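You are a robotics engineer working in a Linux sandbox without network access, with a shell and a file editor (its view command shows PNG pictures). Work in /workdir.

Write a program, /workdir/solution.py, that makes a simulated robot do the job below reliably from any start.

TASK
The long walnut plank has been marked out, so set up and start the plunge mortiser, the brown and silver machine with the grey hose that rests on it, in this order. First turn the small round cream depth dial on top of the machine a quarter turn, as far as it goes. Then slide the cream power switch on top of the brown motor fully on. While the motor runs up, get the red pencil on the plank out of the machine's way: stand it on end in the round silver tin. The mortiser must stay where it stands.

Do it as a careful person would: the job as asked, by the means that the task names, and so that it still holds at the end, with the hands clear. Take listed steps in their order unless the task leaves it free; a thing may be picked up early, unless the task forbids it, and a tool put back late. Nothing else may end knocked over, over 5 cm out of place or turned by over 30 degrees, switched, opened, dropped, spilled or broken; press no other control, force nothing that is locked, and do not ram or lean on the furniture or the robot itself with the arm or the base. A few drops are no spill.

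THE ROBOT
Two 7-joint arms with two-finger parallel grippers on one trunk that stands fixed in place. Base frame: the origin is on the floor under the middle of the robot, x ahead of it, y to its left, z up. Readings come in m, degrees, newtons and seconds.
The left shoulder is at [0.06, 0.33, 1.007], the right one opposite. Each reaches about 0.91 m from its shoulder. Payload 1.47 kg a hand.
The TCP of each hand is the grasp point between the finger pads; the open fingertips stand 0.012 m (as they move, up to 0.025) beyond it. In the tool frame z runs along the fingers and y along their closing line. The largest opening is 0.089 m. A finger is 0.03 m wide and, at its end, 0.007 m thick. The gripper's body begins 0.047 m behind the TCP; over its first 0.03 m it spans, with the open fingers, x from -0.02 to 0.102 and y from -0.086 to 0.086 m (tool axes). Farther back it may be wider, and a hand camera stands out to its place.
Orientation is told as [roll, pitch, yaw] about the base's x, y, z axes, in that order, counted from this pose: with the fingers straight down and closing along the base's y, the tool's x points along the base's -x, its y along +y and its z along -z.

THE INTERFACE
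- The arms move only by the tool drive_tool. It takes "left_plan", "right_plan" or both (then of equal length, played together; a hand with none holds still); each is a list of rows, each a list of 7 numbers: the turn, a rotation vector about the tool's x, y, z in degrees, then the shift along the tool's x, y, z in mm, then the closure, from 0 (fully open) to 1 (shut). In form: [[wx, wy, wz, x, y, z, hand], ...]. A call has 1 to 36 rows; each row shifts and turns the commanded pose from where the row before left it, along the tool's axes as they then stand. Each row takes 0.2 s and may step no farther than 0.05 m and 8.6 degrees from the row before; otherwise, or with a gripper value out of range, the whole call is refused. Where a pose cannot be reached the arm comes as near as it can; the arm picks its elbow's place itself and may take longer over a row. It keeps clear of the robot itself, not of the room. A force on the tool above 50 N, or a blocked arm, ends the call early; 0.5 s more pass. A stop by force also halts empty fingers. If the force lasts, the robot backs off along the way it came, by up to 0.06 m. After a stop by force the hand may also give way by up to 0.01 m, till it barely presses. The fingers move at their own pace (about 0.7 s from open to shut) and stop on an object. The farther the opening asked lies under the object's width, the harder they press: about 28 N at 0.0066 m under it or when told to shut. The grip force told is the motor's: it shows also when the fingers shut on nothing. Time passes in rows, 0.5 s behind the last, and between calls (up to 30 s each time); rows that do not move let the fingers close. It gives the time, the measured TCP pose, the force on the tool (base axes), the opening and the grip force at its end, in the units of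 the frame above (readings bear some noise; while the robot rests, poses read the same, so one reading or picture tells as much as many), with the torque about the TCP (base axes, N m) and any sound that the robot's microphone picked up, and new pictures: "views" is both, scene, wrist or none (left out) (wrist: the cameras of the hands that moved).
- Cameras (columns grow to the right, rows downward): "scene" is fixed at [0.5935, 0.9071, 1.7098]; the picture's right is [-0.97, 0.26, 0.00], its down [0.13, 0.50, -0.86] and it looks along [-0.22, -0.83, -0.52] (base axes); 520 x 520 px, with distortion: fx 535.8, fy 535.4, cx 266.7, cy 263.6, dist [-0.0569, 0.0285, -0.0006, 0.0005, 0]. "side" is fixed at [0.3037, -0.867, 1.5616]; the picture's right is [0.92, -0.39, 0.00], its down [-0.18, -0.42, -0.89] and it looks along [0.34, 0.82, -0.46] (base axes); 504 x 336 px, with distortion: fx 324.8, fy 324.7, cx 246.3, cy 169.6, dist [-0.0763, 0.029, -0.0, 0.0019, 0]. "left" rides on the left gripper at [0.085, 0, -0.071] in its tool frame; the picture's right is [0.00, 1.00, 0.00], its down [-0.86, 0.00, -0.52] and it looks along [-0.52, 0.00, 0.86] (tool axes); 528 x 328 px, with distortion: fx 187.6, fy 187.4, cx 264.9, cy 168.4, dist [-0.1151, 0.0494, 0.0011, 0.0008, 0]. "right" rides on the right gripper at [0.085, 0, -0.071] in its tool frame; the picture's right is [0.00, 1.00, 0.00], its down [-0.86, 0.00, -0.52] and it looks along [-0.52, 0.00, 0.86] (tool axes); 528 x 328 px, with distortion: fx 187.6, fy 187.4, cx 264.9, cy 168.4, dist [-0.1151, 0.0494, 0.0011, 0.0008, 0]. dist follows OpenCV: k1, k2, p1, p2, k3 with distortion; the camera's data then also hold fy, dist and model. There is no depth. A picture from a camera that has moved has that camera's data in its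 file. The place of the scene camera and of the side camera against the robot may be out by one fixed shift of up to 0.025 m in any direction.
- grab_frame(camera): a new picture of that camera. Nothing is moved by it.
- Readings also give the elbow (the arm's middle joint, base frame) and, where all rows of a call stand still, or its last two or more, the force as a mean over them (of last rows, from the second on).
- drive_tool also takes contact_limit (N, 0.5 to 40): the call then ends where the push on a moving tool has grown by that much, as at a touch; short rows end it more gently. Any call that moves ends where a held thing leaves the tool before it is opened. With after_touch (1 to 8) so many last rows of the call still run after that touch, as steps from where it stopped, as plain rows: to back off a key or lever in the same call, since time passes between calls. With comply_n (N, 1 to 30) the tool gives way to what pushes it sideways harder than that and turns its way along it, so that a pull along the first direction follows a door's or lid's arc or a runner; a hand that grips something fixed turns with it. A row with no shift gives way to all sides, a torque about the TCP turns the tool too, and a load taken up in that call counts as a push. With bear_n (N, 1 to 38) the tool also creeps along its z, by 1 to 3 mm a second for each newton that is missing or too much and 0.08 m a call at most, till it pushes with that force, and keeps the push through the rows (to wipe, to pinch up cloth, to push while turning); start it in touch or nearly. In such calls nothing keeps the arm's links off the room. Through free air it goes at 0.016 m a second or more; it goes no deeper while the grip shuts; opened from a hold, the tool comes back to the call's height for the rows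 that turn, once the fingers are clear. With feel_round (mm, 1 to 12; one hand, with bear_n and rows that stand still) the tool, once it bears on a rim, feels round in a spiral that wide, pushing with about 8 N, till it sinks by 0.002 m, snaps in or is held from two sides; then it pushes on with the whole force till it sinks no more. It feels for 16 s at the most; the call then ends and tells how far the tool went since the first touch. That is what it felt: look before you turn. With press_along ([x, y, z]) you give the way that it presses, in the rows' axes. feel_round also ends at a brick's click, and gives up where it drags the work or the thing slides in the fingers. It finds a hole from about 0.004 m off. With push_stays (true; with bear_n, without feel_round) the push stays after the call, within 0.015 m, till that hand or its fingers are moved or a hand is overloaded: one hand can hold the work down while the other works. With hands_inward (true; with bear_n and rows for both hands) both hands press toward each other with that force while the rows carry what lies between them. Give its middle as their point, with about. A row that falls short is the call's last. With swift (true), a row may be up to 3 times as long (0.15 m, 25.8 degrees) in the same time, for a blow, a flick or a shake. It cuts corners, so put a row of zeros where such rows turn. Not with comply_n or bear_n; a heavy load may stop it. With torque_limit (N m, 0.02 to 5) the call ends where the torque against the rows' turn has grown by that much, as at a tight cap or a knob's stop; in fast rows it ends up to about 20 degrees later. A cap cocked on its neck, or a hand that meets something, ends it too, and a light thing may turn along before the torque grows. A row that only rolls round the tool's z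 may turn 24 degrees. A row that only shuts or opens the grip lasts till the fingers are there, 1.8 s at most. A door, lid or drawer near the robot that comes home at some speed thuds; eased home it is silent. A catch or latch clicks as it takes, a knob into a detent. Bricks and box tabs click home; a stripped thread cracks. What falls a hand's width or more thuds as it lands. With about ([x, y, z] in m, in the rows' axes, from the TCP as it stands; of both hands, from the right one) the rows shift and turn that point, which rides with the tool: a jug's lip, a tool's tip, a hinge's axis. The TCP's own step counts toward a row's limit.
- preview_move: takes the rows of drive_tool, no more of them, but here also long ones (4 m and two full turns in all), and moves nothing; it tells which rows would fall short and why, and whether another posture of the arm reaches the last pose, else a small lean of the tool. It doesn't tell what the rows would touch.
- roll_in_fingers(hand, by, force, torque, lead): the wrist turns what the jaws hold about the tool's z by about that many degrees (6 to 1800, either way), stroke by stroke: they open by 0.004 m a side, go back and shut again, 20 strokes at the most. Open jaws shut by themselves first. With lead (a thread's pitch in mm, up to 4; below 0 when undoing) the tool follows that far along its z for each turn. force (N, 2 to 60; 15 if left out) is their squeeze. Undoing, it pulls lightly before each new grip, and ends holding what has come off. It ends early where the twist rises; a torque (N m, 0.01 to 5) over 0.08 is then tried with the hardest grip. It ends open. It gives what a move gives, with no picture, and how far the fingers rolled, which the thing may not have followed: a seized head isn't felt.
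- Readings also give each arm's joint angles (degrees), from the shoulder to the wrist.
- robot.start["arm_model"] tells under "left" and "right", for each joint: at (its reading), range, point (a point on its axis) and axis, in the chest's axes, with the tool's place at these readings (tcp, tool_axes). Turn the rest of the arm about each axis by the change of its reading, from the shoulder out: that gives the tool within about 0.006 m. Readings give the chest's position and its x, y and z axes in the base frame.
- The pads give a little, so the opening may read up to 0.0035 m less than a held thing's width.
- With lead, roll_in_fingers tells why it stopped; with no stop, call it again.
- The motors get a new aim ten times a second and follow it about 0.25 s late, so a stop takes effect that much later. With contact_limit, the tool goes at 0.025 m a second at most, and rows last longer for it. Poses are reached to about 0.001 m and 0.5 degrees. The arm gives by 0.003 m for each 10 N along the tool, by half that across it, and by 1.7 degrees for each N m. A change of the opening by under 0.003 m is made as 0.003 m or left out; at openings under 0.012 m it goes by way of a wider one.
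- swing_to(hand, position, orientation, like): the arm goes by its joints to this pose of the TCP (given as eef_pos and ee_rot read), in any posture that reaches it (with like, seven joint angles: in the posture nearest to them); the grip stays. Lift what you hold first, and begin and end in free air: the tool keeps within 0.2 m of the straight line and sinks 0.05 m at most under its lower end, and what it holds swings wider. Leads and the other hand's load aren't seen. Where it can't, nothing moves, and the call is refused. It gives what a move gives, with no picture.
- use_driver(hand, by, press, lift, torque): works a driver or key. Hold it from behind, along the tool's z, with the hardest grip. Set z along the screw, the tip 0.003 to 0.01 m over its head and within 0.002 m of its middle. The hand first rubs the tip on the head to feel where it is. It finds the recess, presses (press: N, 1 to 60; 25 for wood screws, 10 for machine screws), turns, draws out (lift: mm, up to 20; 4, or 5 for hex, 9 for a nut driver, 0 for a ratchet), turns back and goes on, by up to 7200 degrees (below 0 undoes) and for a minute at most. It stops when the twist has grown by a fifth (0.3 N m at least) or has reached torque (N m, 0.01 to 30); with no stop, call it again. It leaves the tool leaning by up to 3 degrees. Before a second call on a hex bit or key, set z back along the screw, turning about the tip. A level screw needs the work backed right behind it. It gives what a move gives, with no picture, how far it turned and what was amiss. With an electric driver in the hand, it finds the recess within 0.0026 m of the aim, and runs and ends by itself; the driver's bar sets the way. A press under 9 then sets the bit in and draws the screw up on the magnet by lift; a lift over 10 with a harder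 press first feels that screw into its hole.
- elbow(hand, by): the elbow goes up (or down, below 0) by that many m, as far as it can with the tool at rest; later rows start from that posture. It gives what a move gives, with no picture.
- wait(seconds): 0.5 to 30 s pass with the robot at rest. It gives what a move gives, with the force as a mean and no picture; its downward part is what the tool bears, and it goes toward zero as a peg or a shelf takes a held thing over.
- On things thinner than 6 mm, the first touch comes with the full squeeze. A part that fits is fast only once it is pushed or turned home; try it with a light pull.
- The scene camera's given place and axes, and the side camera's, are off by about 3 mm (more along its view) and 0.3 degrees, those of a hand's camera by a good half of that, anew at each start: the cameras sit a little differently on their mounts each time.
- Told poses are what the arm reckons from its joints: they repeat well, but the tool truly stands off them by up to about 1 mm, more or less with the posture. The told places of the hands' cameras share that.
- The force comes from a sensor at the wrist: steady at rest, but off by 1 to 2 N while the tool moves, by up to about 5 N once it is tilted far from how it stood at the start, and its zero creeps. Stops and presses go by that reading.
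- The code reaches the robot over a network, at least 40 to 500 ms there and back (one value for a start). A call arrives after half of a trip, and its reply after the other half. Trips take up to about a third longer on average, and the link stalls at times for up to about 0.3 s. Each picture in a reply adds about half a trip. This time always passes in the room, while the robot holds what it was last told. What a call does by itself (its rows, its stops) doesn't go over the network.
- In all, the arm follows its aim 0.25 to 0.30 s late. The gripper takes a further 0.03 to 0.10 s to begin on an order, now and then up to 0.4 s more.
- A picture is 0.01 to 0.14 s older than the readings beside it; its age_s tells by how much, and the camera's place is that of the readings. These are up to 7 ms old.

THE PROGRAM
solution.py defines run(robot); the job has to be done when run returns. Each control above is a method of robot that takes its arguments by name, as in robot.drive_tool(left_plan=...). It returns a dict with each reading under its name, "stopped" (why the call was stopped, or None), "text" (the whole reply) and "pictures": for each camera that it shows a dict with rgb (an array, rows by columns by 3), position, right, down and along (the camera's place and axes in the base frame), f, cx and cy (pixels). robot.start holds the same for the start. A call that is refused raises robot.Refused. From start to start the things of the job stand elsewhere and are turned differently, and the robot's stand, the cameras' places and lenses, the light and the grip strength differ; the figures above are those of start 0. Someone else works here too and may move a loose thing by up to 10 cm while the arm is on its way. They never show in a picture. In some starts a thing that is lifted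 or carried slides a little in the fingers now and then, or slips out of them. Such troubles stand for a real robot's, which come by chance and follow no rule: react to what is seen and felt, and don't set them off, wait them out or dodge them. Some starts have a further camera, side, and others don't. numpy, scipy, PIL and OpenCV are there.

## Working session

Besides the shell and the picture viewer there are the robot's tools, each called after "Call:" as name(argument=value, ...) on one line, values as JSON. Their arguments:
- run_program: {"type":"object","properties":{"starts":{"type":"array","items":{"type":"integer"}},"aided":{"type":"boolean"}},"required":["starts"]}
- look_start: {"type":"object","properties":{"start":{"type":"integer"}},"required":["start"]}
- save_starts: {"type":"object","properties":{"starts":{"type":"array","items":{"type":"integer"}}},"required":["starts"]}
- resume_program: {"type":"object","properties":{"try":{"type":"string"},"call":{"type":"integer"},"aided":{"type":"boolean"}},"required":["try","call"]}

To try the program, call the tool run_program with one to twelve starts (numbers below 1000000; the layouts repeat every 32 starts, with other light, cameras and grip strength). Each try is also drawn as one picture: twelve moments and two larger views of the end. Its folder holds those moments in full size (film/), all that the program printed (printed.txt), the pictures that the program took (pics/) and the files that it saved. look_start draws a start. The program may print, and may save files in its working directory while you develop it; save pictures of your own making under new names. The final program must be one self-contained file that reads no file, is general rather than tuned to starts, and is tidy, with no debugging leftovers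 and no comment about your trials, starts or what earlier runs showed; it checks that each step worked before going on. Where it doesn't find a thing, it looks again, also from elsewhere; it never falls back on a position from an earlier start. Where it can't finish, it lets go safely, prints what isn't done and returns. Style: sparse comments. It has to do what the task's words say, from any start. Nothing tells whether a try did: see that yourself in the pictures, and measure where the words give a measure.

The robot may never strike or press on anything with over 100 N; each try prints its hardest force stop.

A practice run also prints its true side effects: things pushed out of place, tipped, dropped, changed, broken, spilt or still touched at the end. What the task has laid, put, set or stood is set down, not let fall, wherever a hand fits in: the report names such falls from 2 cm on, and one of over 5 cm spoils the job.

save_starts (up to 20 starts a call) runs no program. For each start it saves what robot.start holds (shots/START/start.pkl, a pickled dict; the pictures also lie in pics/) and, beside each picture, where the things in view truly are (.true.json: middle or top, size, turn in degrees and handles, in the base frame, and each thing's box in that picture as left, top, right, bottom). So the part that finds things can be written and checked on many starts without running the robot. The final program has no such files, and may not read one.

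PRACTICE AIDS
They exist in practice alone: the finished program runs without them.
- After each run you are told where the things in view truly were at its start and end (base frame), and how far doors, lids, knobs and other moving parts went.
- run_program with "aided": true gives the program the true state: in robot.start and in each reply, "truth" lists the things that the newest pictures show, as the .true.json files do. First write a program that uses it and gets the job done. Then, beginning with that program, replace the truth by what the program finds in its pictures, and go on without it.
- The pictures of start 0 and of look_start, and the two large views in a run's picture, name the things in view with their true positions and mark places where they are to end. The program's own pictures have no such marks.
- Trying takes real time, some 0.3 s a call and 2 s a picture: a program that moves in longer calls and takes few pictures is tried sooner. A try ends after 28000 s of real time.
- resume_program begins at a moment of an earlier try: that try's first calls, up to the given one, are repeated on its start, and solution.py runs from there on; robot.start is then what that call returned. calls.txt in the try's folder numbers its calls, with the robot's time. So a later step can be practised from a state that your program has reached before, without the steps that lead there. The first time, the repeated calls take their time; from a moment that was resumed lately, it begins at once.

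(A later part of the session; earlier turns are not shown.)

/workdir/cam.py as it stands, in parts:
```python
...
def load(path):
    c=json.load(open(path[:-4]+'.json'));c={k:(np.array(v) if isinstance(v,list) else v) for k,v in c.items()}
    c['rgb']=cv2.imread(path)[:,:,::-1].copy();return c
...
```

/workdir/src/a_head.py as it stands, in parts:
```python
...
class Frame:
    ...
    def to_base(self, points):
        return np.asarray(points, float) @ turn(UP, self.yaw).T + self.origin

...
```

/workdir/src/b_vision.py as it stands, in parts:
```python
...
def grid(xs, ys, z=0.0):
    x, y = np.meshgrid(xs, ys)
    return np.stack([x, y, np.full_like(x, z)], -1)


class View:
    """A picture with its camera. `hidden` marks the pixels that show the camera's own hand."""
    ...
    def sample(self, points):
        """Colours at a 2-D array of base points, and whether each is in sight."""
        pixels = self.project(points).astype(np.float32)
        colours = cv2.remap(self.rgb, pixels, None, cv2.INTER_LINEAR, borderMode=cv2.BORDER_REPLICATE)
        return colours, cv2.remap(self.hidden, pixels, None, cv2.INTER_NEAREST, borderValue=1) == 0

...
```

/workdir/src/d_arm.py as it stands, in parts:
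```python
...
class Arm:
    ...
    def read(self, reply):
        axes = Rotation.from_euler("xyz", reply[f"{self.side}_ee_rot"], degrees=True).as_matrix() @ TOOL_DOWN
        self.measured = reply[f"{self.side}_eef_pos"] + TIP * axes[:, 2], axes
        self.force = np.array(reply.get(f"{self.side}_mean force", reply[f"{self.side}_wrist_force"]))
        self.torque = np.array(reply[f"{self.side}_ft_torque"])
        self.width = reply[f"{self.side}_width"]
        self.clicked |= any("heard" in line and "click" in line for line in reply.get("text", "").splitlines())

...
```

View /workdir/v/m.png

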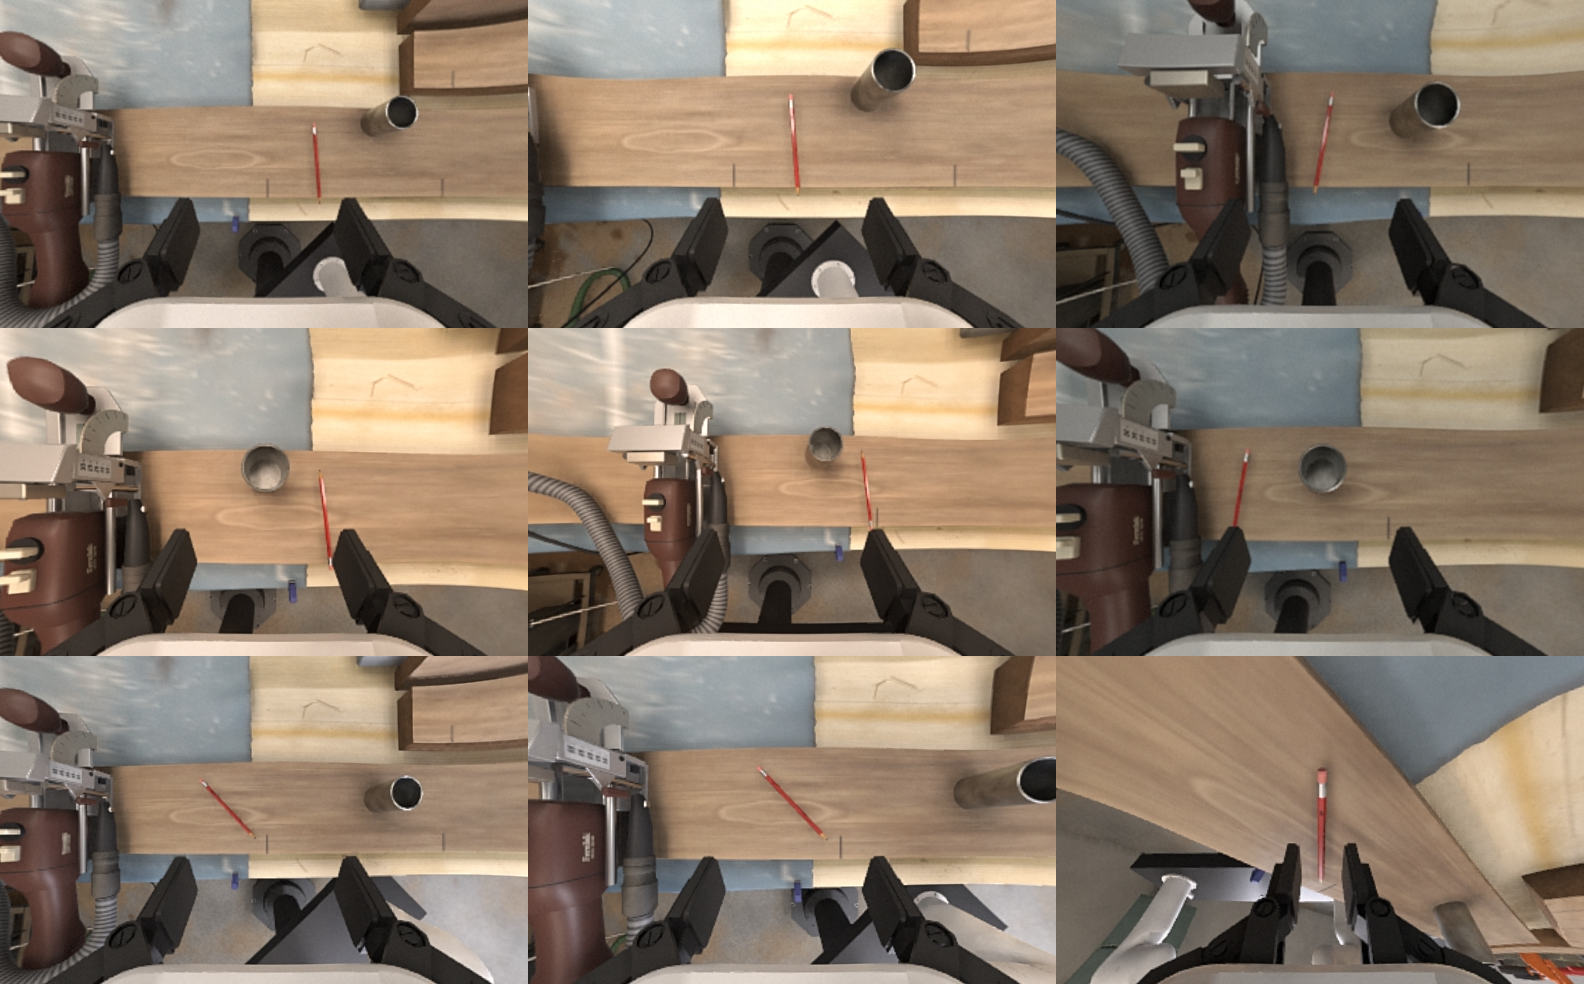

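```bash
cd /workdir; cat > t9.py <<'E'
exec(open('src/a_head.py').read()+open('src/b_vision.py').read()+open('src/c_plan.py').read())
from cam import load
ims=[]
L=[('010_start0','085',(.718,-.169),-70),('010_start0','081',(.718,-.169),-70),('013_start10','074',(.407,-.512),140),('013_start10','072',(.407,-.512),140),('013_start23','075',(.7,-.012),170),('013_start12','075',(.652,-.245),7),('013_start17','077',(.649,-.219),177),('013_start17','093',(.558,-.254),178),('013_start17','089',(.558,-.254),178)]
for r,n,c,y in L:
    v=View(load(f'runs/{r}/pics/{n}_right.png'))
    P=Frame(np.r_[c,.953],y).to_base(grid(np.arange(-.12,.12,.0002),np.arange(-.012,.012,.0002)))
    im=v.sample(P)[0].astype(np.uint8)
    for x in (-.086,-.071,0,.071,.086): cv2.line(im,(int((x+.12)/.0002),0),(int((x+.12)/.0002),20),(0,255,0),1)
    ims.append(im[:,:,::-1])
cv2.imwrite('v/m.png',np.vstack(ims))
E
python t9.py
```

```text
(no output)
```

View /workdir/v/m.png

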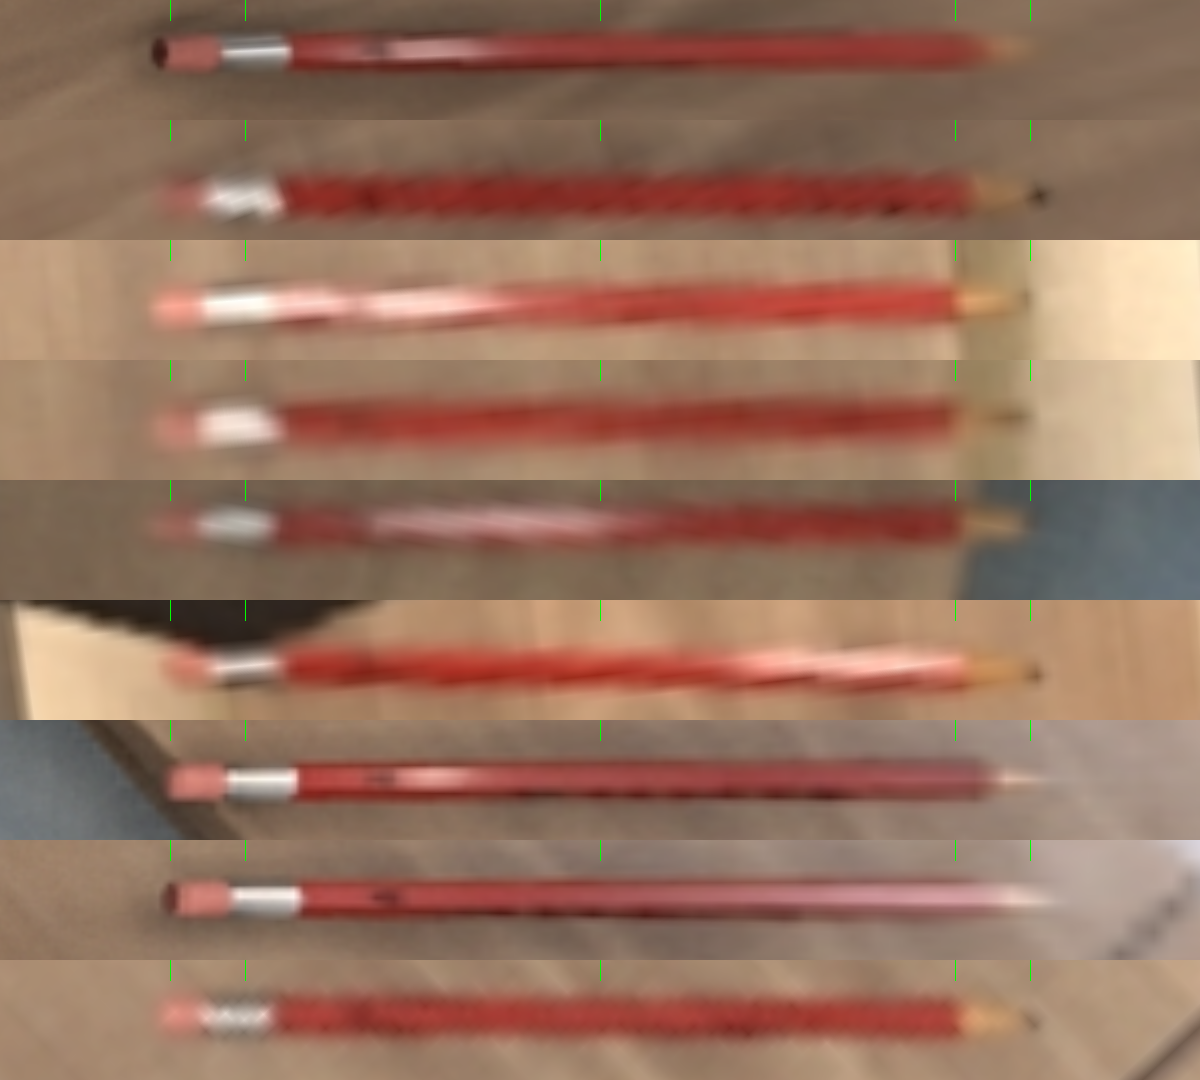

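```bash
cd /workdir && ls && cat build.sh && cat src/a_head.py src/b_vision.py
```

```text
base.py
build.sh
cam.py
data.py
dump.py
e1.py
e2.py
e3.py
e4.py
e5.py
hooks.py
kin.py
mont.py
pics
runs
shots
solution.py
src
start0
t1.py
t2.py
t3.py
t4.py
t5.py
t6.py
t7.py
t8.py
t9.py
tp.py
tv.py
tv.txt
v
#!/bin/bash
cd /workdir
cat src/a_head.py src/b_vision.py src/c_plan.py src/d_arm.py src/e_job.py > solution.py
[ "$1" = dev ] && cat hooks.py >> solution.py
python -c "import ast;ast.parse(open('solution.py').read())"
"""Turn the mortiser's depth dial, slide its switch on, and stand the pencil in the tin."""
import itertools
from dataclasses import dataclass

import cv2
import numpy as np
from scipy.spatial.transform import Rotation

UP = np.array([0.0, 0.0, 1.0])

# The hand, in tool axes (m).
TOOL_DOWN = np.diag([-1.0, 1.0, -1.0])
FULL_OPENING = 0.0888
TIP = 0.0247
FINGER_HALF_WIDTH = 0.015
FINGER_THICKNESS = 0.007
CAMERA_AT = np.array([0.085, 0.0, -0.071])
CAMERA_LOOKS = np.array([-0.517, 0.0, 0.856])
CAMERA_SLANT = 31.0
UPPER_ARM = 0.298
FOREARM = 0.351
FOREARM_KINK = 12.7
FLANGE_LENGTH = 0.247
WRIST_OFFSET = 0.076
ARM_STRETCH = 0.638

# The things (m). The mortiser's frame: origin on top of the dial's bar, x the way the switch slides.
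SEARCH_HEIGHT = 1.075
DIAL_ABOVE_PLANK = 0.127
BAR_HEIGHT = 0.0105
SWITCH_BEHIND_DIAL = 0.046
SWITCH_TRAVEL = 0.014
RIDGE_AHEAD = 0.004
PLATE_BELOW_BAR = 0.010
SWITCH_BELOW_BAR = 0.007
PLANK_MIDDLE = 0.045
PENCIL_LENGTH = 0.172
PENCIL_RADIUS = 0.004
PENCIL_RED = 0.142
TIN_RADIUS = 0.029
TIN_HEIGHT = 0.090
TIN_FLOOR = 0.004


class Failed(Exception):
    pass


# ---------------------------------------------------------------- geometry

def unit(v):
    return np.asarray(v, float) / np.linalg.norm(v)


def heading(degrees):
    a = np.radians(degrees)
    return np.stack([np.cos(a), np.sin(a), np.zeros_like(a)], -1)


def bearing(v):
    v = np.asarray(v)
    return np.degrees(np.arctan2(v[..., 1], v[..., 0]))


def wrap(degrees, period=360.0):
    return (degrees + period / 2) % period - period / 2


def turn(axis, degrees):
    """Rotation matrices about one axis or many, by one angle or many."""
    vectors = axis * np.asarray(degrees, float)[..., None]
    matrices = Rotation.from_rotvec(vectors.reshape(-1, 3), degrees=True).as_matrix()
    return matrices.reshape(*vectors.shape, 3)


def rotation_between(a, b):
    """Rotation vector (degrees, in a's axes) from orientation a to b."""
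    return Rotation.from_matrix(a.T @ b).as_rotvec(degrees=True)


def tool_axes(yaw, tilt=0.0, toward=None):
    """Fingers down with the camera's side at `yaw`, then tilted to point toward the bearing `toward`."""
    toward = yaw if toward is None else toward
    return turn(heading(toward - 90), tilt) @ turn(UP, yaw + 180) @ TOOL_DOWN


def finger_drop(axes, opening):
    """How far the lowest finger corner lies under the point midway between the fingertips."""
    return abs(axes[..., 2, 0]) * FINGER_HALF_WIDTH + abs(axes[..., 2, 1]) * (opening / 2 + FINGER_THICKNESS)


@dataclass
class Frame:
    origin: np.ndarray
    yaw: float

    def to_base(self, points):
        return np.asarray(points, float) @ turn(UP, self.yaw).T + self.origin

    def to_local(self, points):
        return (np.asarray(points, float) - self.origin) @ turn(UP, self.yaw)


# ---------------------------------------------------------------- pictures

def grid(xs, ys, z=0.0):
    x, y = np.meshgrid(xs, ys)
    return np.stack([x, y, np.full_like(x, z)], -1)


class View:
    """A picture with its camera. `hidden` marks the pixels that show the camera's own hand."""

    def __init__(self, picture, shift=(0.0, 0.0, 0.0)):
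        self.rgb = np.asarray(picture["rgb"], np.float32)[..., :3]
        self.position = np.asarray(picture["position"], float) + shift
        self.axes = np.array([picture["right"], picture["down"], picture["along"]], float)
        self.focal = np.array([picture["f"], picture.get("fy", picture["f"])])
        self.centre = np.array([picture["cx"], picture["cy"]])
        self.dist = np.asarray(picture.get("dist", np.zeros(5)), float)
        self.hidden = np.zeros(self.rgb.shape[:2], np.uint8)

    def project(self, points):
        d = (np.asarray(points, float) - self.position) @ self.axes.T
        depth = np.maximum(d[..., 2], 1e-3)
        x, y = np.clip(d[..., 0] / depth, -3, 3), np.clip(d[..., 1] / depth, -3, 3)
        k1, k2, p1, p2, k3 = self.dist
        r = x * x + y * y
        gain = 1 + r * (k1 + r * (k2 + r * k3))
        bent = np.stack([x * gain + 2 * p1 * x * y + p2 * (r + 2 * x * x),
                         y * gain + p1 * (r + 2 * y * y) + 2 * p2 * x * y], -1)
        return np.where(d[..., 2:] > 1e-3, bent * self.focal + self.centre, -1e3)

    def sample(self, points):
        """Colours at a 2-D array of base points, and whether each is in sight."""
        pixels = self.project(points).astype(np.float32)
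        colours = cv2.remap(self.rgb, pixels, None, cv2.INTER_LINEAR, borderMode=cv2.BORDER_REPLICATE)
        return colours, cv2.remap(self.hidden, pixels, None, cv2.INTER_NEAREST, borderValue=1) == 0

    def hide_hand(self, tcp, axes, opening):
        half = opening / 2
        tip = 0.014 if opening > 0.08 else TIP + 0.002
        parts = [[(x, y, -0.043) for x in (-0.03, 0.024) for y in (-0.06, 0.06)]]
        for side in (-1, 1):
            for levels in (((tip, 0.010), (-0.02, 0.020)), ((-0.02, 0.020), (-0.045, 0.055))):
                parts.append([(x, side * (half + y), z) for x in (-0.018, 0.018)
                              for z, thick in levels for y in (-0.002, thick)])
        for part in parts:
            corners = self.project(tcp + np.array(part) @ axes.T)
            cv2.fillConvexPoly(self.hidden, cv2.convexHull(corners.round().astype(np.int32)), 1)

    def on_level(self, point, z):
        """Where the line of sight through `point` meets the level z."""
        ray = point - self.position
        return self.position + ray * (z - self.position[2]) / ray[2]


def lightness(colours):
    return np.log(colours.mean(-1) + 15)


def redness(colours):
    return (colours[..., 0] - colours[..., 1]) / (colours[..., 0] + colours[..., 1] + 20)


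def peaks(score, spacing, floor, count):
    tops = (score >= cv2.dilate(score, np.ones((spacing, spacing), np.uint8))) & (score > floor)
    return sorted(zip(*np.nonzero(tops)), key=lambda rc: -score[rc])[:count]


def ranked(fits):
    return sorted(fits, key=lambda fit: -fit[0])


def correlation(values, model):
    values, model = values - values.mean(-1, keepdims=True), model - model.mean()
    return values @ model / (np.linalg.norm(values, axis=-1) * np.linalg.norm(model) + 1e-6)


def mortiser_model():
    """Points on the mortiser's top with the lightness and redness to expect there."""
    motor = grid(np.arange(-0.070, 0.025, 0.003), np.arange(-0.021, 0.022, 0.003), -0.013).reshape(-1, 3)
    x, y = motor[:, 0], motor[:, 1]
    bar = (abs(x) < 0.013) & (abs(y) < 0.004)
    plate = (abs(x + SWITCH_BEHIND_DIAL) < 0.011) & (abs(y) < 0.008)
    disc = (np.hypot(x, y) < 0.015) & ~bar
    motor[bar, 2], motor[plate, 2] = -0.002, -0.008
    neck = grid(np.arange(-0.19, -0.09, 0.005), [-0.008, 0.0, 0.008], -0.04).reshape(-1, 3)
    bridge = grid(np.arange(0.088, 0.11, 0.007), np.arange(-0.04, 0.041, 0.01), 0.008).reshape(-1, 3)
    light = np.r_[np.where(bar | plate, 1.0, np.where(disc, -0.1, 0.0)), np.zeros(len(neck)), np.ones(len(bridge))]
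    red = np.r_[np.where(bar | plate | disc, 0.0, 1.0), np.ones(len(neck)), np.zeros(len(bridge))]
    return np.vstack([motor, neck, bridge]), light, red


def find_mortiser(view):
    """Rough frames that the mortiser may have in a picture, likeliest first."""
    model, light, red = mortiser_model()

    def best_fit(places, yaws):
        frames = [Frame(p, yaw) for p in places for yaw in yaws]
        colours, seen = view.sample(np.array([f.to_base(model) for f in frames]))
        score = (correlation(lightness(colours), light) + correlation(redness(colours), red)) / 2 * seen.mean(-1)
        return score.max(), frames[score.argmax()]

    points = grid(np.arange(0.2, 1.1, 0.002), np.arange(-0.9, 0.9, 0.002), SEARCH_HEIGHT)
    colours, seen = view.sample(points)
    level = lightness(colours)
    spots = (cv2.GaussianBlur(level, None, 2) - cv2.GaussianBlur(level, None, 7)) * seen
    fits = ranked(best_fit([points[rc]], np.arange(0, 360, 7.5)) for rc in peaks(spots, 9, 0.1, 120))
    nudges = grid(np.arange(-0.008, 0.009, 0.002), np.arange(-0.008, 0.009, 0.002)).reshape(-1, 3)
    fits = ranked(best_fit(f.origin + nudges, f.yaw + np.arange(-8, 9, 2)) for _, f in fits[:4])
    return [frame for score, frame in fits if score > 0.55]


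@dataclass
class Controls:
    eye: np.ndarray
    dial: np.ndarray
    bar_yaw: float
    switch: np.ndarray


def find_controls(view, machine):
    """The cream bar and the cream slider in a picture from close above, or None."""
    step = 0.0005
    points = machine.to_base(grid(np.arange(-0.11, 0.07, step), np.arange(-0.06, 0.06, step)))
    colours, seen = view.sample(points)
    level = cv2.GaussianBlur(colours[..., 1], None, 1)
    rise = cv2.morphologyEx(level, cv2.MORPH_TOPHAT, np.ones((61, 61), np.uint8))
    for share in (0.45, 0.33, 0.22, 0.6):
        count, labels = cv2.connectedComponents((rise > share * np.percentile(rise, 99)).astype(np.uint8))
        bars, plates = [], []
        for label in range(1, count):
            blob = labels == label
            if not 500 < blob.sum() < 3200 or not seen[blob].all():
                continue
            spread, directions = np.linalg.eigh(np.cov(points[blob][:, :2].T))
            width, length = np.sqrt(12 * spread)
            middle = points[blob].mean(0)
            if 0.022 < length < 0.036 and 0.006 < width < 0.0135:
                bars.append((middle, bearing(directions[:, 1])))
            elif 0.018 < length < 0.033 and 0.014 < width < 0.024:
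                plates.append(middle)
        found = [Controls(view.position, dial, yaw, plate) for (dial, yaw), plate in itertools.product(bars, plates)
                 if 0.024 < np.linalg.norm(dial - plate) < 0.056 and abs(wrap(bearing(dial - plate) - machine.yaw)) < 15]
        if found:
            return min(found, key=lambda c: np.linalg.norm(c.dial - machine.origin))
    return None


def fit_mortiser(sightings, height):
    """From (tool axes, controls) pairs: the mortiser's frame, the camera's offset, the slider's distance."""
    rows, values = [np.eye(7)[4:] * 0.15], [np.zeros(3)]
    for axes, controls in sightings:
        for i, (seen_at, z) in enumerate(((controls.dial, height), (controls.switch, height - SWITCH_BELOW_BAR))):
            slope = (seen_at - controls.eye)[:2] / (seen_at - controls.eye)[2]
            rows.append(np.c_[np.eye(4)[2 * i:2 * i + 2], np.outer(slope, axes[2]) - axes[:2]])
            values.append(controls.eye[:2] + slope * (z - controls.eye[2]))
    dial, switch, offset = np.split(np.linalg.lstsq(np.vstack(rows), np.concatenate(values), rcond=None)[0], (2, 4))
    return Frame(np.r_[dial, height], bearing(dial - switch)), offset, np.linalg.norm(dial - switch)


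def bench_grid(machine, step, height, near=None, radius=0.0):
    """Points at a height above the plank: all along it, or within `radius` of `near`."""
    if near is None:
        xs, ys = np.arange(PLANK_MIDDLE - 0.15, PLANK_MIDDLE + 0.15, step), np.arange(-1.0, 0.6, step)
    else:
        x, y, _ = machine.to_local(near)
        xs, ys = np.arange(x - radius, x + radius, step), np.arange(y - radius, y + radius, step)
    return machine.to_base(grid(xs, ys, height - DIAL_ABOVE_PLANK))


@dataclass
class Pencil:
    middle: np.ndarray
    along: np.ndarray
    whole: bool = True


def red_line(view, starts, ends, count=48):
    """How much redder than its two flanks each segment is along its length; NaN where out of sight."""
    points = starts[:, None] + np.linspace(0, 1, count)[:, None] * (ends - starts)[:, None]
    sight = points - view.position
    across = np.cross(sight, (ends - starts)[:, None])
    reach = 0.007 + 1.5 * np.linalg.norm(sight, axis=-1, keepdims=True) / view.focal[0]
    across *= reach / (np.linalg.norm(across, axis=-1, keepdims=True) + 1e-9)
    colours, seen = view.sample(points)
    flanks = np.maximum(redness(view.sample(points + across)[0]), redness(view.sample(points - across)[0]))
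    return np.where(seen, redness(colours) - flanks, np.nan)


def find_pencil(view, machine, near=None, radius=0.22):
    """The pencil lying on the plank, or None."""
    step = 0.002
    points = bench_grid(machine, step, PENCIL_RADIUS, near, radius)
    colours, seen = view.sample(points)
    red = cv2.GaussianBlur(redness(colours), None, 0.6)
    ridge = cv2.morphologyEx(red, cv2.MORPH_TOPHAT, cv2.getStructuringElement(cv2.MORPH_ELLIPSE, (11, 11)))
    ridge = np.clip(ridge - 0.03, 0, 0.15) * seen
    half = int(PENCIL_RED / step / 2)
    responses = []
    for angle in range(0, 180, 4):
        kernel = np.zeros((2 * half + 1,) * 2, np.float32)
        dx, dy = (heading(angle)[:2] * half).round().astype(int)
        cv2.line(kernel, (half - dx, half - dy), (half + dx, half + dy), 1.0)
        responses.append(cv2.filter2D(ridge, -1, kernel / kernel.sum(), borderType=cv2.BORDER_CONSTANT))
    responses = np.array(responses)
    fits = ranked(fit_pencil(view, points[r, c], machine.yaw + 4 * responses[:, r, c].argmax())
                  for r, c in peaks(responses.max(0), 21, 0.03, 8))
    return fits[0][1] if fits and fits[0][0] > 0.12 else None


def fit_pencil(view, middle, yaw):
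    offsets = np.arange(-0.005, 0.0051, 0.0005)
    for _ in range(2):
        along, across = heading(yaw), heading(yaw + 90)
        a, b = (m.ravel()[:, None] for m in np.meshgrid(offsets, offsets))
        starts, ends = middle - 0.06 * along + a * across, middle + 0.06 * along + b * across
        fit = np.nan_to_num(red_line(view, starts, ends)).clip(0).mean(1)
        weight = np.clip(fit - 0.75 * fit.max(), 1e-9, None)
        start, end = (np.average(p, 0, weight) for p in (starts, ends))
        middle, yaw = (start + end) / 2, bearing(end - start)
    along = heading(yaw)
    stations = np.arange(-200, 201) * 0.001
    profile = red_line(view, (middle - 0.2 * along)[None], (middle + 0.2 * along)[None], len(stations))[0]
    seen, profile = np.isfinite(profile), np.nan_to_num(profile)
    strength = np.percentile(profile[abs(stations) < PENCIL_RED / 2], 70)
    red = profile > max(0.4 * strength, 0.03)
    window = np.convolve(2.0 * red - seen, np.ones(round(PENCIL_RED * 1000)), "same")
    centre = stations[window >= window.max() - 1].mean()
    cover = red[abs(stations - centre) < PENCIL_RED / 2].mean()
    beyond = red[abs(stations - centre) > PENCIL_LENGTH / 2 + 0.005].mean()
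    return strength * cover * (1 - beyond) ** 2, Pencil(middle + centre * along, along, cover > 0.88)


def rim_score(view, centres):
    """How well a ring brighter than a grey inside shows all round each centre."""
    spokes = heading(np.arange(0, 360, 10.0))
    rings = [view.sample(centres[:, None] + r * spokes) for r in TIN_RADIUS + np.array([-0.012, -0.005, 0, 0.003])]
    (core, _), (inside, seen_in), (rim, _), (outside, seen_out) = rings
    edge = np.maximum(lightness(rim), lightness(outside)) - lightness(inside)
    seen = seen_in & seen_out
    edge = np.sort(np.where(seen, np.tanh(edge.clip(-0.1) / 0.6), 0), 1)
    colourful = np.median(abs(redness(core)), 1)
    return (edge[:, 4:20].mean(1) + edge.mean(1)) / 2 * np.clip(1.6 - colourful / 0.1, 0, 1)


def find_tin(view, machine, near=None, radius=0.15):
    """The middle of the tin's rim, or None."""
    points = bench_grid(machine, 0.004, TIN_HEIGHT, near, radius)
    score = np.array([rim_score(view, row) for row in points], np.float32)
    nudges = grid(np.arange(-0.004, 0.0041, 0.001), np.arange(-0.004, 0.0041, 0.001)).reshape(-1, 3)
    fits = []
    for rc in peaks(score, 7, 0.05, 6):
        fine = rim_score(view, points[rc] + nudges)
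        fits.append((fine.max(), np.average(points[rc] + nudges, 0, np.clip(fine - 0.9 * fine.max(), 1e-9, None))))
    fits = ranked(fits)
    return fits[0][1] if fits and fits[0][0] > 0.42 else None


def standing_score(views, tin):
    """How clearly all pictures show one red line that rises from the tin's floor past its rim."""
    spots = grid(np.arange(-0.027, 0.028, 0.003), np.arange(-0.027, 0.028, 0.003)).reshape(-1, 3)
    spots = spots[np.linalg.norm(spots, axis=1) < TIN_RADIUS]
    feet, crossings = (np.array(p) for p in zip(*itertools.product(spots[::3], spots)))
    rise = crossings - feet + (TIN_HEIGHT - TIN_FLOOR) * UP
    rise /= np.linalg.norm(rise, axis=1, keepdims=True)
    starts = tin + crossings
    scores = [np.median(np.nan_to_num(red_line(v, starts, starts + 0.055 * rise, 12)), 1) for v in views]
    return np.min(scores, 0).max()
```

```bash
cd /workdir && cat src/c_plan.py src/d_arm.py
```

```text
# ---------------------------------------------------------------- planning

# Spheres (x, y, z, radius) round the hand, in tool axes from the TCP; the first four are the fingers.
HAND = np.array([(0, s * 0.014, z, 0.017) for s in (-1, 1) for z in (0.012, -0.015)]
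                + [(0, s * y, z, r) for s in (-1, 1) for y, z, r in (
                    (0.028, -0.035, 0.017), (0.048, -0.046, 0.017), (0.028, -0.07, 0.030), (0.012, -0.115, 0.040))]
                + [(-0.043, 0, -0.095, 0.027), (0.09, 0, -0.075, 0.025), (0.06, 0, -0.1, 0.015)]
                + [(0, 0, z, 0.041) for z in (-0.16, -0.21, -0.255)])
# Rounded blocks (x from, x to, y from, y to, top, radius) round the mortiser, in its frame.
MORTISER = np.array([(-0.28, 0.06, -0.02, 0.02, -0.030, 0.030),       # motor
                     (0.07, 0.12, -0.052, 0.052, 0.005, 0.012),       # bridge
                     (0.13, 0.24, -0.04, 0.04, -0.020, 0.020),        # fence and knob
                     (0.055, 0.055, -0.066, -0.066, -0.042, 0.009),   # fence lock
                     (-0.05, 0.04, -0.068, -0.068, -0.094, 0.019),    # dust nozzle
                     (-0.22, -0.05, -0.072, -0.072, -0.091, 0.023),   # hose cuff
                     (-0.27, -0.22, -0.06, 0.15, -0.015, 0.022),      # hose loop
                     (-0.20, 0.30, 0.15, 0.45, -0.050, 0.020)])       # hose run


@dataclass
class Bench:
    machine: Frame
    tin: np.ndarray = None

    @property
    def plank(self):
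        return self.machine.origin[2] - DIAL_ABOVE_PLANK

    def distance(self, points):
        """From each point to the mortiser or the tin."""
        x, y, z = np.moveaxis(self.machine.to_local(points)[..., None], -2, 0)
        x0, x1, y0, y1, top, radius = MORTISER.T
        outside = (x - x.clip(x0, x1)) ** 2 + (y - y.clip(y0, y1)) ** 2 + (z - top).clip(0) ** 2
        distance = (np.sqrt(outside) - radius).min(-1)
        if self.tin is not None:
            d = points - self.tin
            side = np.linalg.norm(d[..., :2], axis=-1) - TIN_RADIUS - 0.002
            distance = np.minimum(distance, np.hypot(side.clip(0), d[..., 2].clip(0)))
        return distance


def wrist_point(shoulder, tips, axes):
    z = axes[..., 2]
    flange = tips - (TIP + FLANGE_LENGTH) * z
    out = flange - shoulder
    across = out - (out * z).sum(-1, keepdims=True) * z
    return flange - WRIST_OFFSET * across / (np.linalg.norm(across, axis=-1, keepdims=True) + 1e-9)


def stretch(shoulder, tips, axes):
    return np.linalg.norm(wrist_point(shoulder, tips, axes) - shoulder, axis=-1)


def hand_clearance(bench, tips, axes):
    """Least room round the hand; the fingers are free to touch the plank."""
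    centres = tips[..., None, :] + np.einsum("...ij,kj->...ki", axes, HAND[:, :3] - (0, 0, TIP))
    above = centres[..., 4:, 2] - HAND[4:, 3] - bench.plank
    return np.minimum((bench.distance(centres) - HAND[:, 3]).min(-1), above.min(-1))


def twist(axes):
    """The bearing of the camera's side once the tool's tilt is taken out."""
    x, z = axes[..., 0], axes[..., 2]
    level = x[..., :2] + z[..., :2] * (x[..., 2] / (1 - z[..., 2]))[..., None]
    return bearing(level)


def wrist_bend(wrist, axes):
    """Degrees by which the tool is bent down from the forearm and sideways; `wrist` counts from the shoulder."""
    reach = np.linalg.norm(wrist, axis=-1, keepdims=True)
    outward = heading(bearing(wrist))
    corner = np.arccos(((reach ** 2 + FOREARM ** 2 - UPPER_ARM ** 2) / (2 * reach * FOREARM)).clip(-1, 1))
    pitch = np.arcsin(wrist[..., 2:] / reach) - corner - np.radians(FOREARM_KINK)
    under = np.sin(pitch) * outward - np.cos(pitch) * UP
    return [np.degrees(np.arcsin((way * axes[..., 2]).sum(-1).clip(-1, 1))) for way in (under, np.cross(outward, UP))]


def pose_cost(bench, shoulder, tips, axes):
    """Large where a pose is cramped, near a limit of the arm, or out of the question (inf)."""
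    roll = abs(wrap(twist(axes) - bearing(tips - shoulder)))
    wrist = wrist_point(shoulder, tips, axes) - shoulder
    reach, inner = np.linalg.norm(wrist, axis=-1), np.linalg.norm(wrist[..., :2], axis=-1)
    down, sideways = wrist_bend(wrist, axes)
    clear = hand_clearance(bench, tips, axes)
    excess = np.array([(reach - 0.615) / 0.02, (0.33 - inner) / 0.08, (0.03 - clear) / 0.012, (roll - 120) / 30,
                       (24 - np.hypot(down.clip(0), sideways)) / 7, (5 - down) / 10])
    possible = (reach < ARM_STRETCH) & (inner > 0.18) & (clear > 0.008) & (roll < 160)
    return np.where(possible, (excess.clip(0) ** 2).sum(0), np.inf)


@dataclass
class Hold:
    """The pencil in the hand, in tool axes from between the fingertips: its free end and the way to it."""
    end: np.ndarray
    along: np.ndarray

    def points(self, tips, axes):
        local = self.end - np.linspace(0, PENCIL_LENGTH, 9)[:, None] * self.along
        return tips[..., None, :] + np.einsum("...ij,kj->...ki", axes, local)


@dataclass
class Grasp:
    cost: float
    tip: np.ndarray
    axes: np.ndarray
    hold: Hold
    kind: tuple


def grasps(bench, shoulder, pencil):
    """Ways to take the pencil near one end, cheapest first; the fingers lean toward the free end."""
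    options = np.array(list(itertools.product(
        (1, -1), (0.052, 0.040), (0, 8, 15, 22, 29, 35, 42), (0, 4, -4, 8, -8), (0, 12, -12, 24, -24), (0, 180))), float)
    way, offset, tilt, side, swivel, camera = options.T
    free = heading(bearing(pencil.along) + 90 * (1 - way) + swivel)
    yaw = bearing(free)
    axes = turn(free, side) @ turn(heading(yaw - 90), tilt) @ turn(UP, yaw + camera + 180) @ TOOL_DOWN
    place = pencil.middle - (way * offset)[:, None] * pencil.along
    tips = place + np.outer(abs(axes[:, 2, 0]) * FINGER_HALF_WIDTH - PENCIL_RADIUS, UP)
    cost = np.maximum(pose_cost(bench, shoulder, tips, axes), pose_cost(bench, shoulder, tips + 0.02 * UP, axes))
    cost += (side / 4) ** 2 + (swivel / 10) ** 2 + ((tilt - 15) / 20) ** 2 + (offset < 0.05) + 6 * (camera == 0)
    # Closing at an angle swings the pencil round; there has to be plank and room for that.
    swept = place[:, None] + np.linspace(-0.04, 0.14, 10)[:, None] * free[:, None]
    ends_x = bench.machine.to_local(swept[:, 5])[:, 0]
    cost[(swivel != 0) & ((bench.distance(swept).min(1) < 0.012) | (abs(ends_x - 0.045) > 0.09))] = np.inf
    for i in np.argsort(cost)[:np.isfinite(cost).sum()]:
        end = place[i] + (PENCIL_LENGTH / 2 + offset[i]) * free[i]
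        hold = Hold(axes[i].T @ (end - tips[i]), axes[i].T @ free[i])
        yield Grasp(cost[i], tips[i], axes[i], hold, (offset[i], tilt[i], camera[i]))


@dataclass
class Insertion:
    cost: float
    tip: np.ndarray
    axes: np.ndarray
    down: np.ndarray


def insertions(bench, shoulder, hold):
    """Poses with the pencil's free end on the tin's floor, cheapest first."""
    toward, lean = np.array(list(itertools.product(np.arange(-180, 180, 10.0), (0.0, 6.0, 12.0)))).T
    level = unit(UP - hold.along * hold.along[2])
    in_tool = np.array([hold.along, level, np.cross(hold.along, level)])
    back = turn(heading(toward - 90), -lean)
    down, ahead = back @ -UP, np.einsum("nij,nj->ni", back, heading(toward))
    axes = np.stack([down, ahead, np.cross(down, ahead)], -1) @ in_tool
    foot = bench.tin - (TIN_HEIGHT - TIN_FLOOR) * UP + (down - down * UP) * 0.04
    tips = foot - axes @ hold.end
    cost = np.maximum(pose_cost(bench, shoulder, tips, axes), pose_cost(bench, shoulder, tips - 0.11 * down, axes))
    tilt = np.degrees(np.arccos(-axes[:, 2, 2]))
    cost += (wrap(toward - bearing(bench.tin - shoulder)) / 45) ** 2 + (lean / 12) ** 2 + ((tilt - 70) / 8).clip(0) ** 2
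    cost[tilt > 84] = np.inf
    return [Insertion(cost[i], tips[i], axes[i], down[i]) for i in np.argsort(cost)[:np.isfinite(cost).sum()]]


def plan_transfer(bench, arms, pencil):
    """The arm and grasp that bring the pencil into the tin most easily, or None."""
    best, best_cost = None, np.inf
    for arm in arms:
        known = {}
        for grasp in grasps(bench, arm.shoulder, pencil):
            if grasp.cost > best_cost:
                break
            if grasp.kind not in known:
                known[grasp.kind] = min([i.cost for i in insertions(bench, arm.shoulder, grasp.hold)], default=np.inf)
            if grasp.cost + known[grasp.kind] < best_cost:
                best, best_cost = (arm, grasp), grasp.cost + known[grasp.kind]
    return best


def within_reach(shoulder, tips, axes):
    """The axes, tilted outward about the fingertips as far as the arm's length demands."""
    hinge = heading(bearing(tips - shoulder) - 90)
    for _ in range(8):
        axes = turn(hinge, (stretch(shoulder, tips, axes) - ARM_STRETCH).clip(0, 0.04) / 0.0047) @ axes
    return axes


def blend(shoulder, start, goal):
    """Poses from start to goal; the hand rolls the way round that the wrist allows."""
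    ends = []
    for tip, axes in (start, goal):
        z = axes[:, 2]
        lean = np.degrees(np.arccos(np.clip(-z[2], -1, 1))) * heading(bearing(z))
        radial = bearing(tip - shoulder)
        ends.append(np.r_[tip, radial + wrap(twist(axes) - radial), lean])
    change = ends[1] - ends[0]
    count = int(max(np.linalg.norm(change[:3]) / 0.02, np.linalg.norm(change[3:]) / 5)) + 2
    way = np.linspace(*ends, count)
    hinges = np.cross(way[:, 4:], UP)
    return way[:, :3], turn(hinges, 1) @ turn(UP, way[:, 3] + 180) @ TOOL_DOWN


def route(bench, shoulder, start, goal, hold=None, margin=0.03):
    """Poses from above the start to above the goal that pass over whatever is in the way."""
    tips, axes = blend(shoulder, start, goal)
    raised = tips[:, None] + np.arange(0, 0.3, 0.005)[:, None] * UP
    leaned = within_reach(shoulder, raised, np.repeat(axes[:, None], raised.shape[1], 1))
    lowest = raised[..., 2] - finger_drop(leaned, 0.03)
    room = hand_clearance(bench, raised, leaned)
    if hold:
        points = hold.points(raised, leaned)
        room = np.minimum(room, bench.distance(points).min(-1) - PENCIL_RADIUS)
        lowest = np.minimum(lowest, points[..., 2].min(-1) - PENCIL_RADIUS)
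    free = (room > margin) & (lowest > bench.plank + 0.015)
    if not free.any(1).all():
        raise Failed("there is no free way for the hand")
    heights = raised[np.arange(len(tips)), free.argmax(1), 2]
    steps = np.arange(len(tips))
    heights = (heights - 0.02 * (abs(steps[:, None] - steps) - 1).clip(0)).max(1)
    tips[:, 2] = np.minimum(np.maximum.accumulate(heights), np.maximum.accumulate(heights[::-1])[::-1])
    return list(zip(tips, within_reach(shoulder, tips, axes)))


# ---------------------------------------------------------------- the arms

class Arm:
    """One arm. Its poses are the point midway between the fingertips and the tool's axes."""

    def __init__(self, robot, side):
        self.robot, self.side = robot, side
        self.outward = 1 if side == "left" else -1
        self.shoulder = np.add(robot.start["arm_model"][side]["point"][0], robot.start["chest position"])
        self.opening = FULL_OPENING
        self.camera_offset = np.zeros(3)
        self.unfolded = False
        self.clicked = False
        self.read(robot.start)
        self.tip, self.axes = self.measured

    def read(self, reply):
        axes = Rotation.from_euler("xyz", reply[f"{self.side}_ee_rot"], degrees=True).as_matrix() @ TOOL_DOWN
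        self.measured = reply[f"{self.side}_eef_pos"] + TIP * axes[:, 2], axes
        self.force = np.array(reply.get(f"{self.side}_mean force", reply[f"{self.side}_wrist_force"]))
        self.torque = np.array(reply[f"{self.side}_ft_torque"])
        self.width = reply[f"{self.side}_width"]
        self.clicked |= any("heard" in line and "click" in line for line in reply.get("text", "").splitlines())

    def drive(self, poses, **options):
        """One row for each pose; tells why it stopped early, or None."""
        for first in range(0, len(poses), 36):
            rows, (tip, axes) = [], (self.tip, self.axes)
            for next_tip, next_axes in poses[first:first + 36]:
                shift = axes.T @ (next_tip - tip - TIP * (next_axes[:, 2] - axes[:, 2]))
                row = [*rotation_between(axes, next_axes), *1000 * shift, 1 - self.opening / FULL_OPENING]
                rows.append([float(value) for value in row])
                tip, axes = next_tip, next_axes
            reply = self.robot.drive_tool(**{f"{self.side}_plan": rows}, **options)
            self.read(reply)
            self.tip, self.axes = self.measured if reply["stopped"] else (tip, axes)
            if reply["stopped"]:
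                return reply["stopped"]
        return None

    def follow(self, way, step=0.03, angle=7.0, rest=2, **options):
        """Straight from pose to pose, in rows of at most `step` and `angle`, then `rest` still rows."""
        poses, (tip, axes) = [], (self.tip, self.axes)
        for next_tip, next_axes in way:
            twirl = rotation_between(axes, next_axes)
            count = int(np.ceil(max(np.linalg.norm(next_tip - tip) / step, np.linalg.norm(twirl) / angle) - 1e-6))
            poses += [(tip + s * (next_tip - tip), axes @ turn(twirl, s)) for s in np.linspace(0, 1, count + 1)[1:]]
            tip, axes = next_tip, next_axes
        return self.drive(poses + [(tip, axes)] * rest, **options)

    def shift(self, by, **options):
        return self.follow([(self.tip + by, self.axes)], **options)

    def touch(self, by, limit=3.0, step=0.002):
        """Creep until something is felt; tells whether it was."""
        return self.shift(by, step=step, rest=0, contact_limit=limit) is not None

    def grip(self, opening):
        if opening != self.opening:
            self.opening = opening
            self.follow([], rest=2)

    def travel(self, bench, tip, axes, hold=None, land=False):
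        """Over all obstacles to a pose; without `land` it stays as far above it as they demand."""
        self.unfold()
        way = route(bench, self.shoulder, (self.tip, self.axes), (tip, axes), hold)
        way += [(tip, axes)] * land
        stopped = self.follow(way, rest=3)
        if stopped and hold and not self.holds_pencil():
            return
        tip, axes = self.measured
        if stopped or np.linalg.norm(tip - self.tip) > 0.01 or np.linalg.norm(rotation_between(axes, self.axes)) > 5:
            self.tip, self.axes = self.measured
            raise Failed(f"the {self.side} arm did not get where it was sent")

    def rest_pose(self):
        yaw = 15.0 * self.outward
        return self.shoulder + 0.36 * heading(yaw) + 0.28 * UP, tool_axes(yaw, 15.0)

    def unfold(self):
        """Into the posture with the camera outward, from which the wrist can roll both ways."""
        if self.unfolded:
            return
        tip, axes = self.rest_pose()
        reply = self.robot.swing_to(
            hand=self.side, position=(tip - TIP * axes[:, 2]).tolist(),
            orientation=Rotation.from_matrix(axes @ TOOL_DOWN).as_euler("xyz", degrees=True).tolist(),
            like=[-15.0, -10.0, 0.0, 75.0, 0.0, 100.0, 0.0])
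        self.read(reply)
        if reply["stopped"]:
            self.tip, self.axes = self.measured
            raise Failed(f"the {self.side} arm was stopped: {reply['stopped']}")
        self.tip, self.axes, self.unfolded = tip, axes, True

    def holds_pencil(self):
        return self.opening == 0 and 0.003 < self.width < 0.013

    def picture(self):
        tip, axes = self.measured
        view = View(self.robot.grab_frame(camera=self.side)["pictures"][self.side], axes @ self.camera_offset)
        view.hide_hand(tip - TIP * axes[:, 2], axes, self.width)
        return view

    def look_down(self, bench, point, height, yaw):
        """A picture from `height` straight above a point, or as nearly so as the arm reaches."""
        radial = bearing(point - self.shoulder)
        axes = tool_axes(radial + np.clip(wrap(yaw - radial), -70, 70), CAMERA_SLANT)
        tip = point + height * UP - axes @ (CAMERA_AT - (0, 0, TIP))
        while stretch(self.shoulder, tip, turn(heading(radial - 90), 15) @ axes) > ARM_STRETCH:
            tip = tip - 0.01 * unit((tip - self.shoulder) * (1, 1, 0))
        self.travel(bench, tip, axes)
        self.grip(FULL_OPENING)
        return self.picture()
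```

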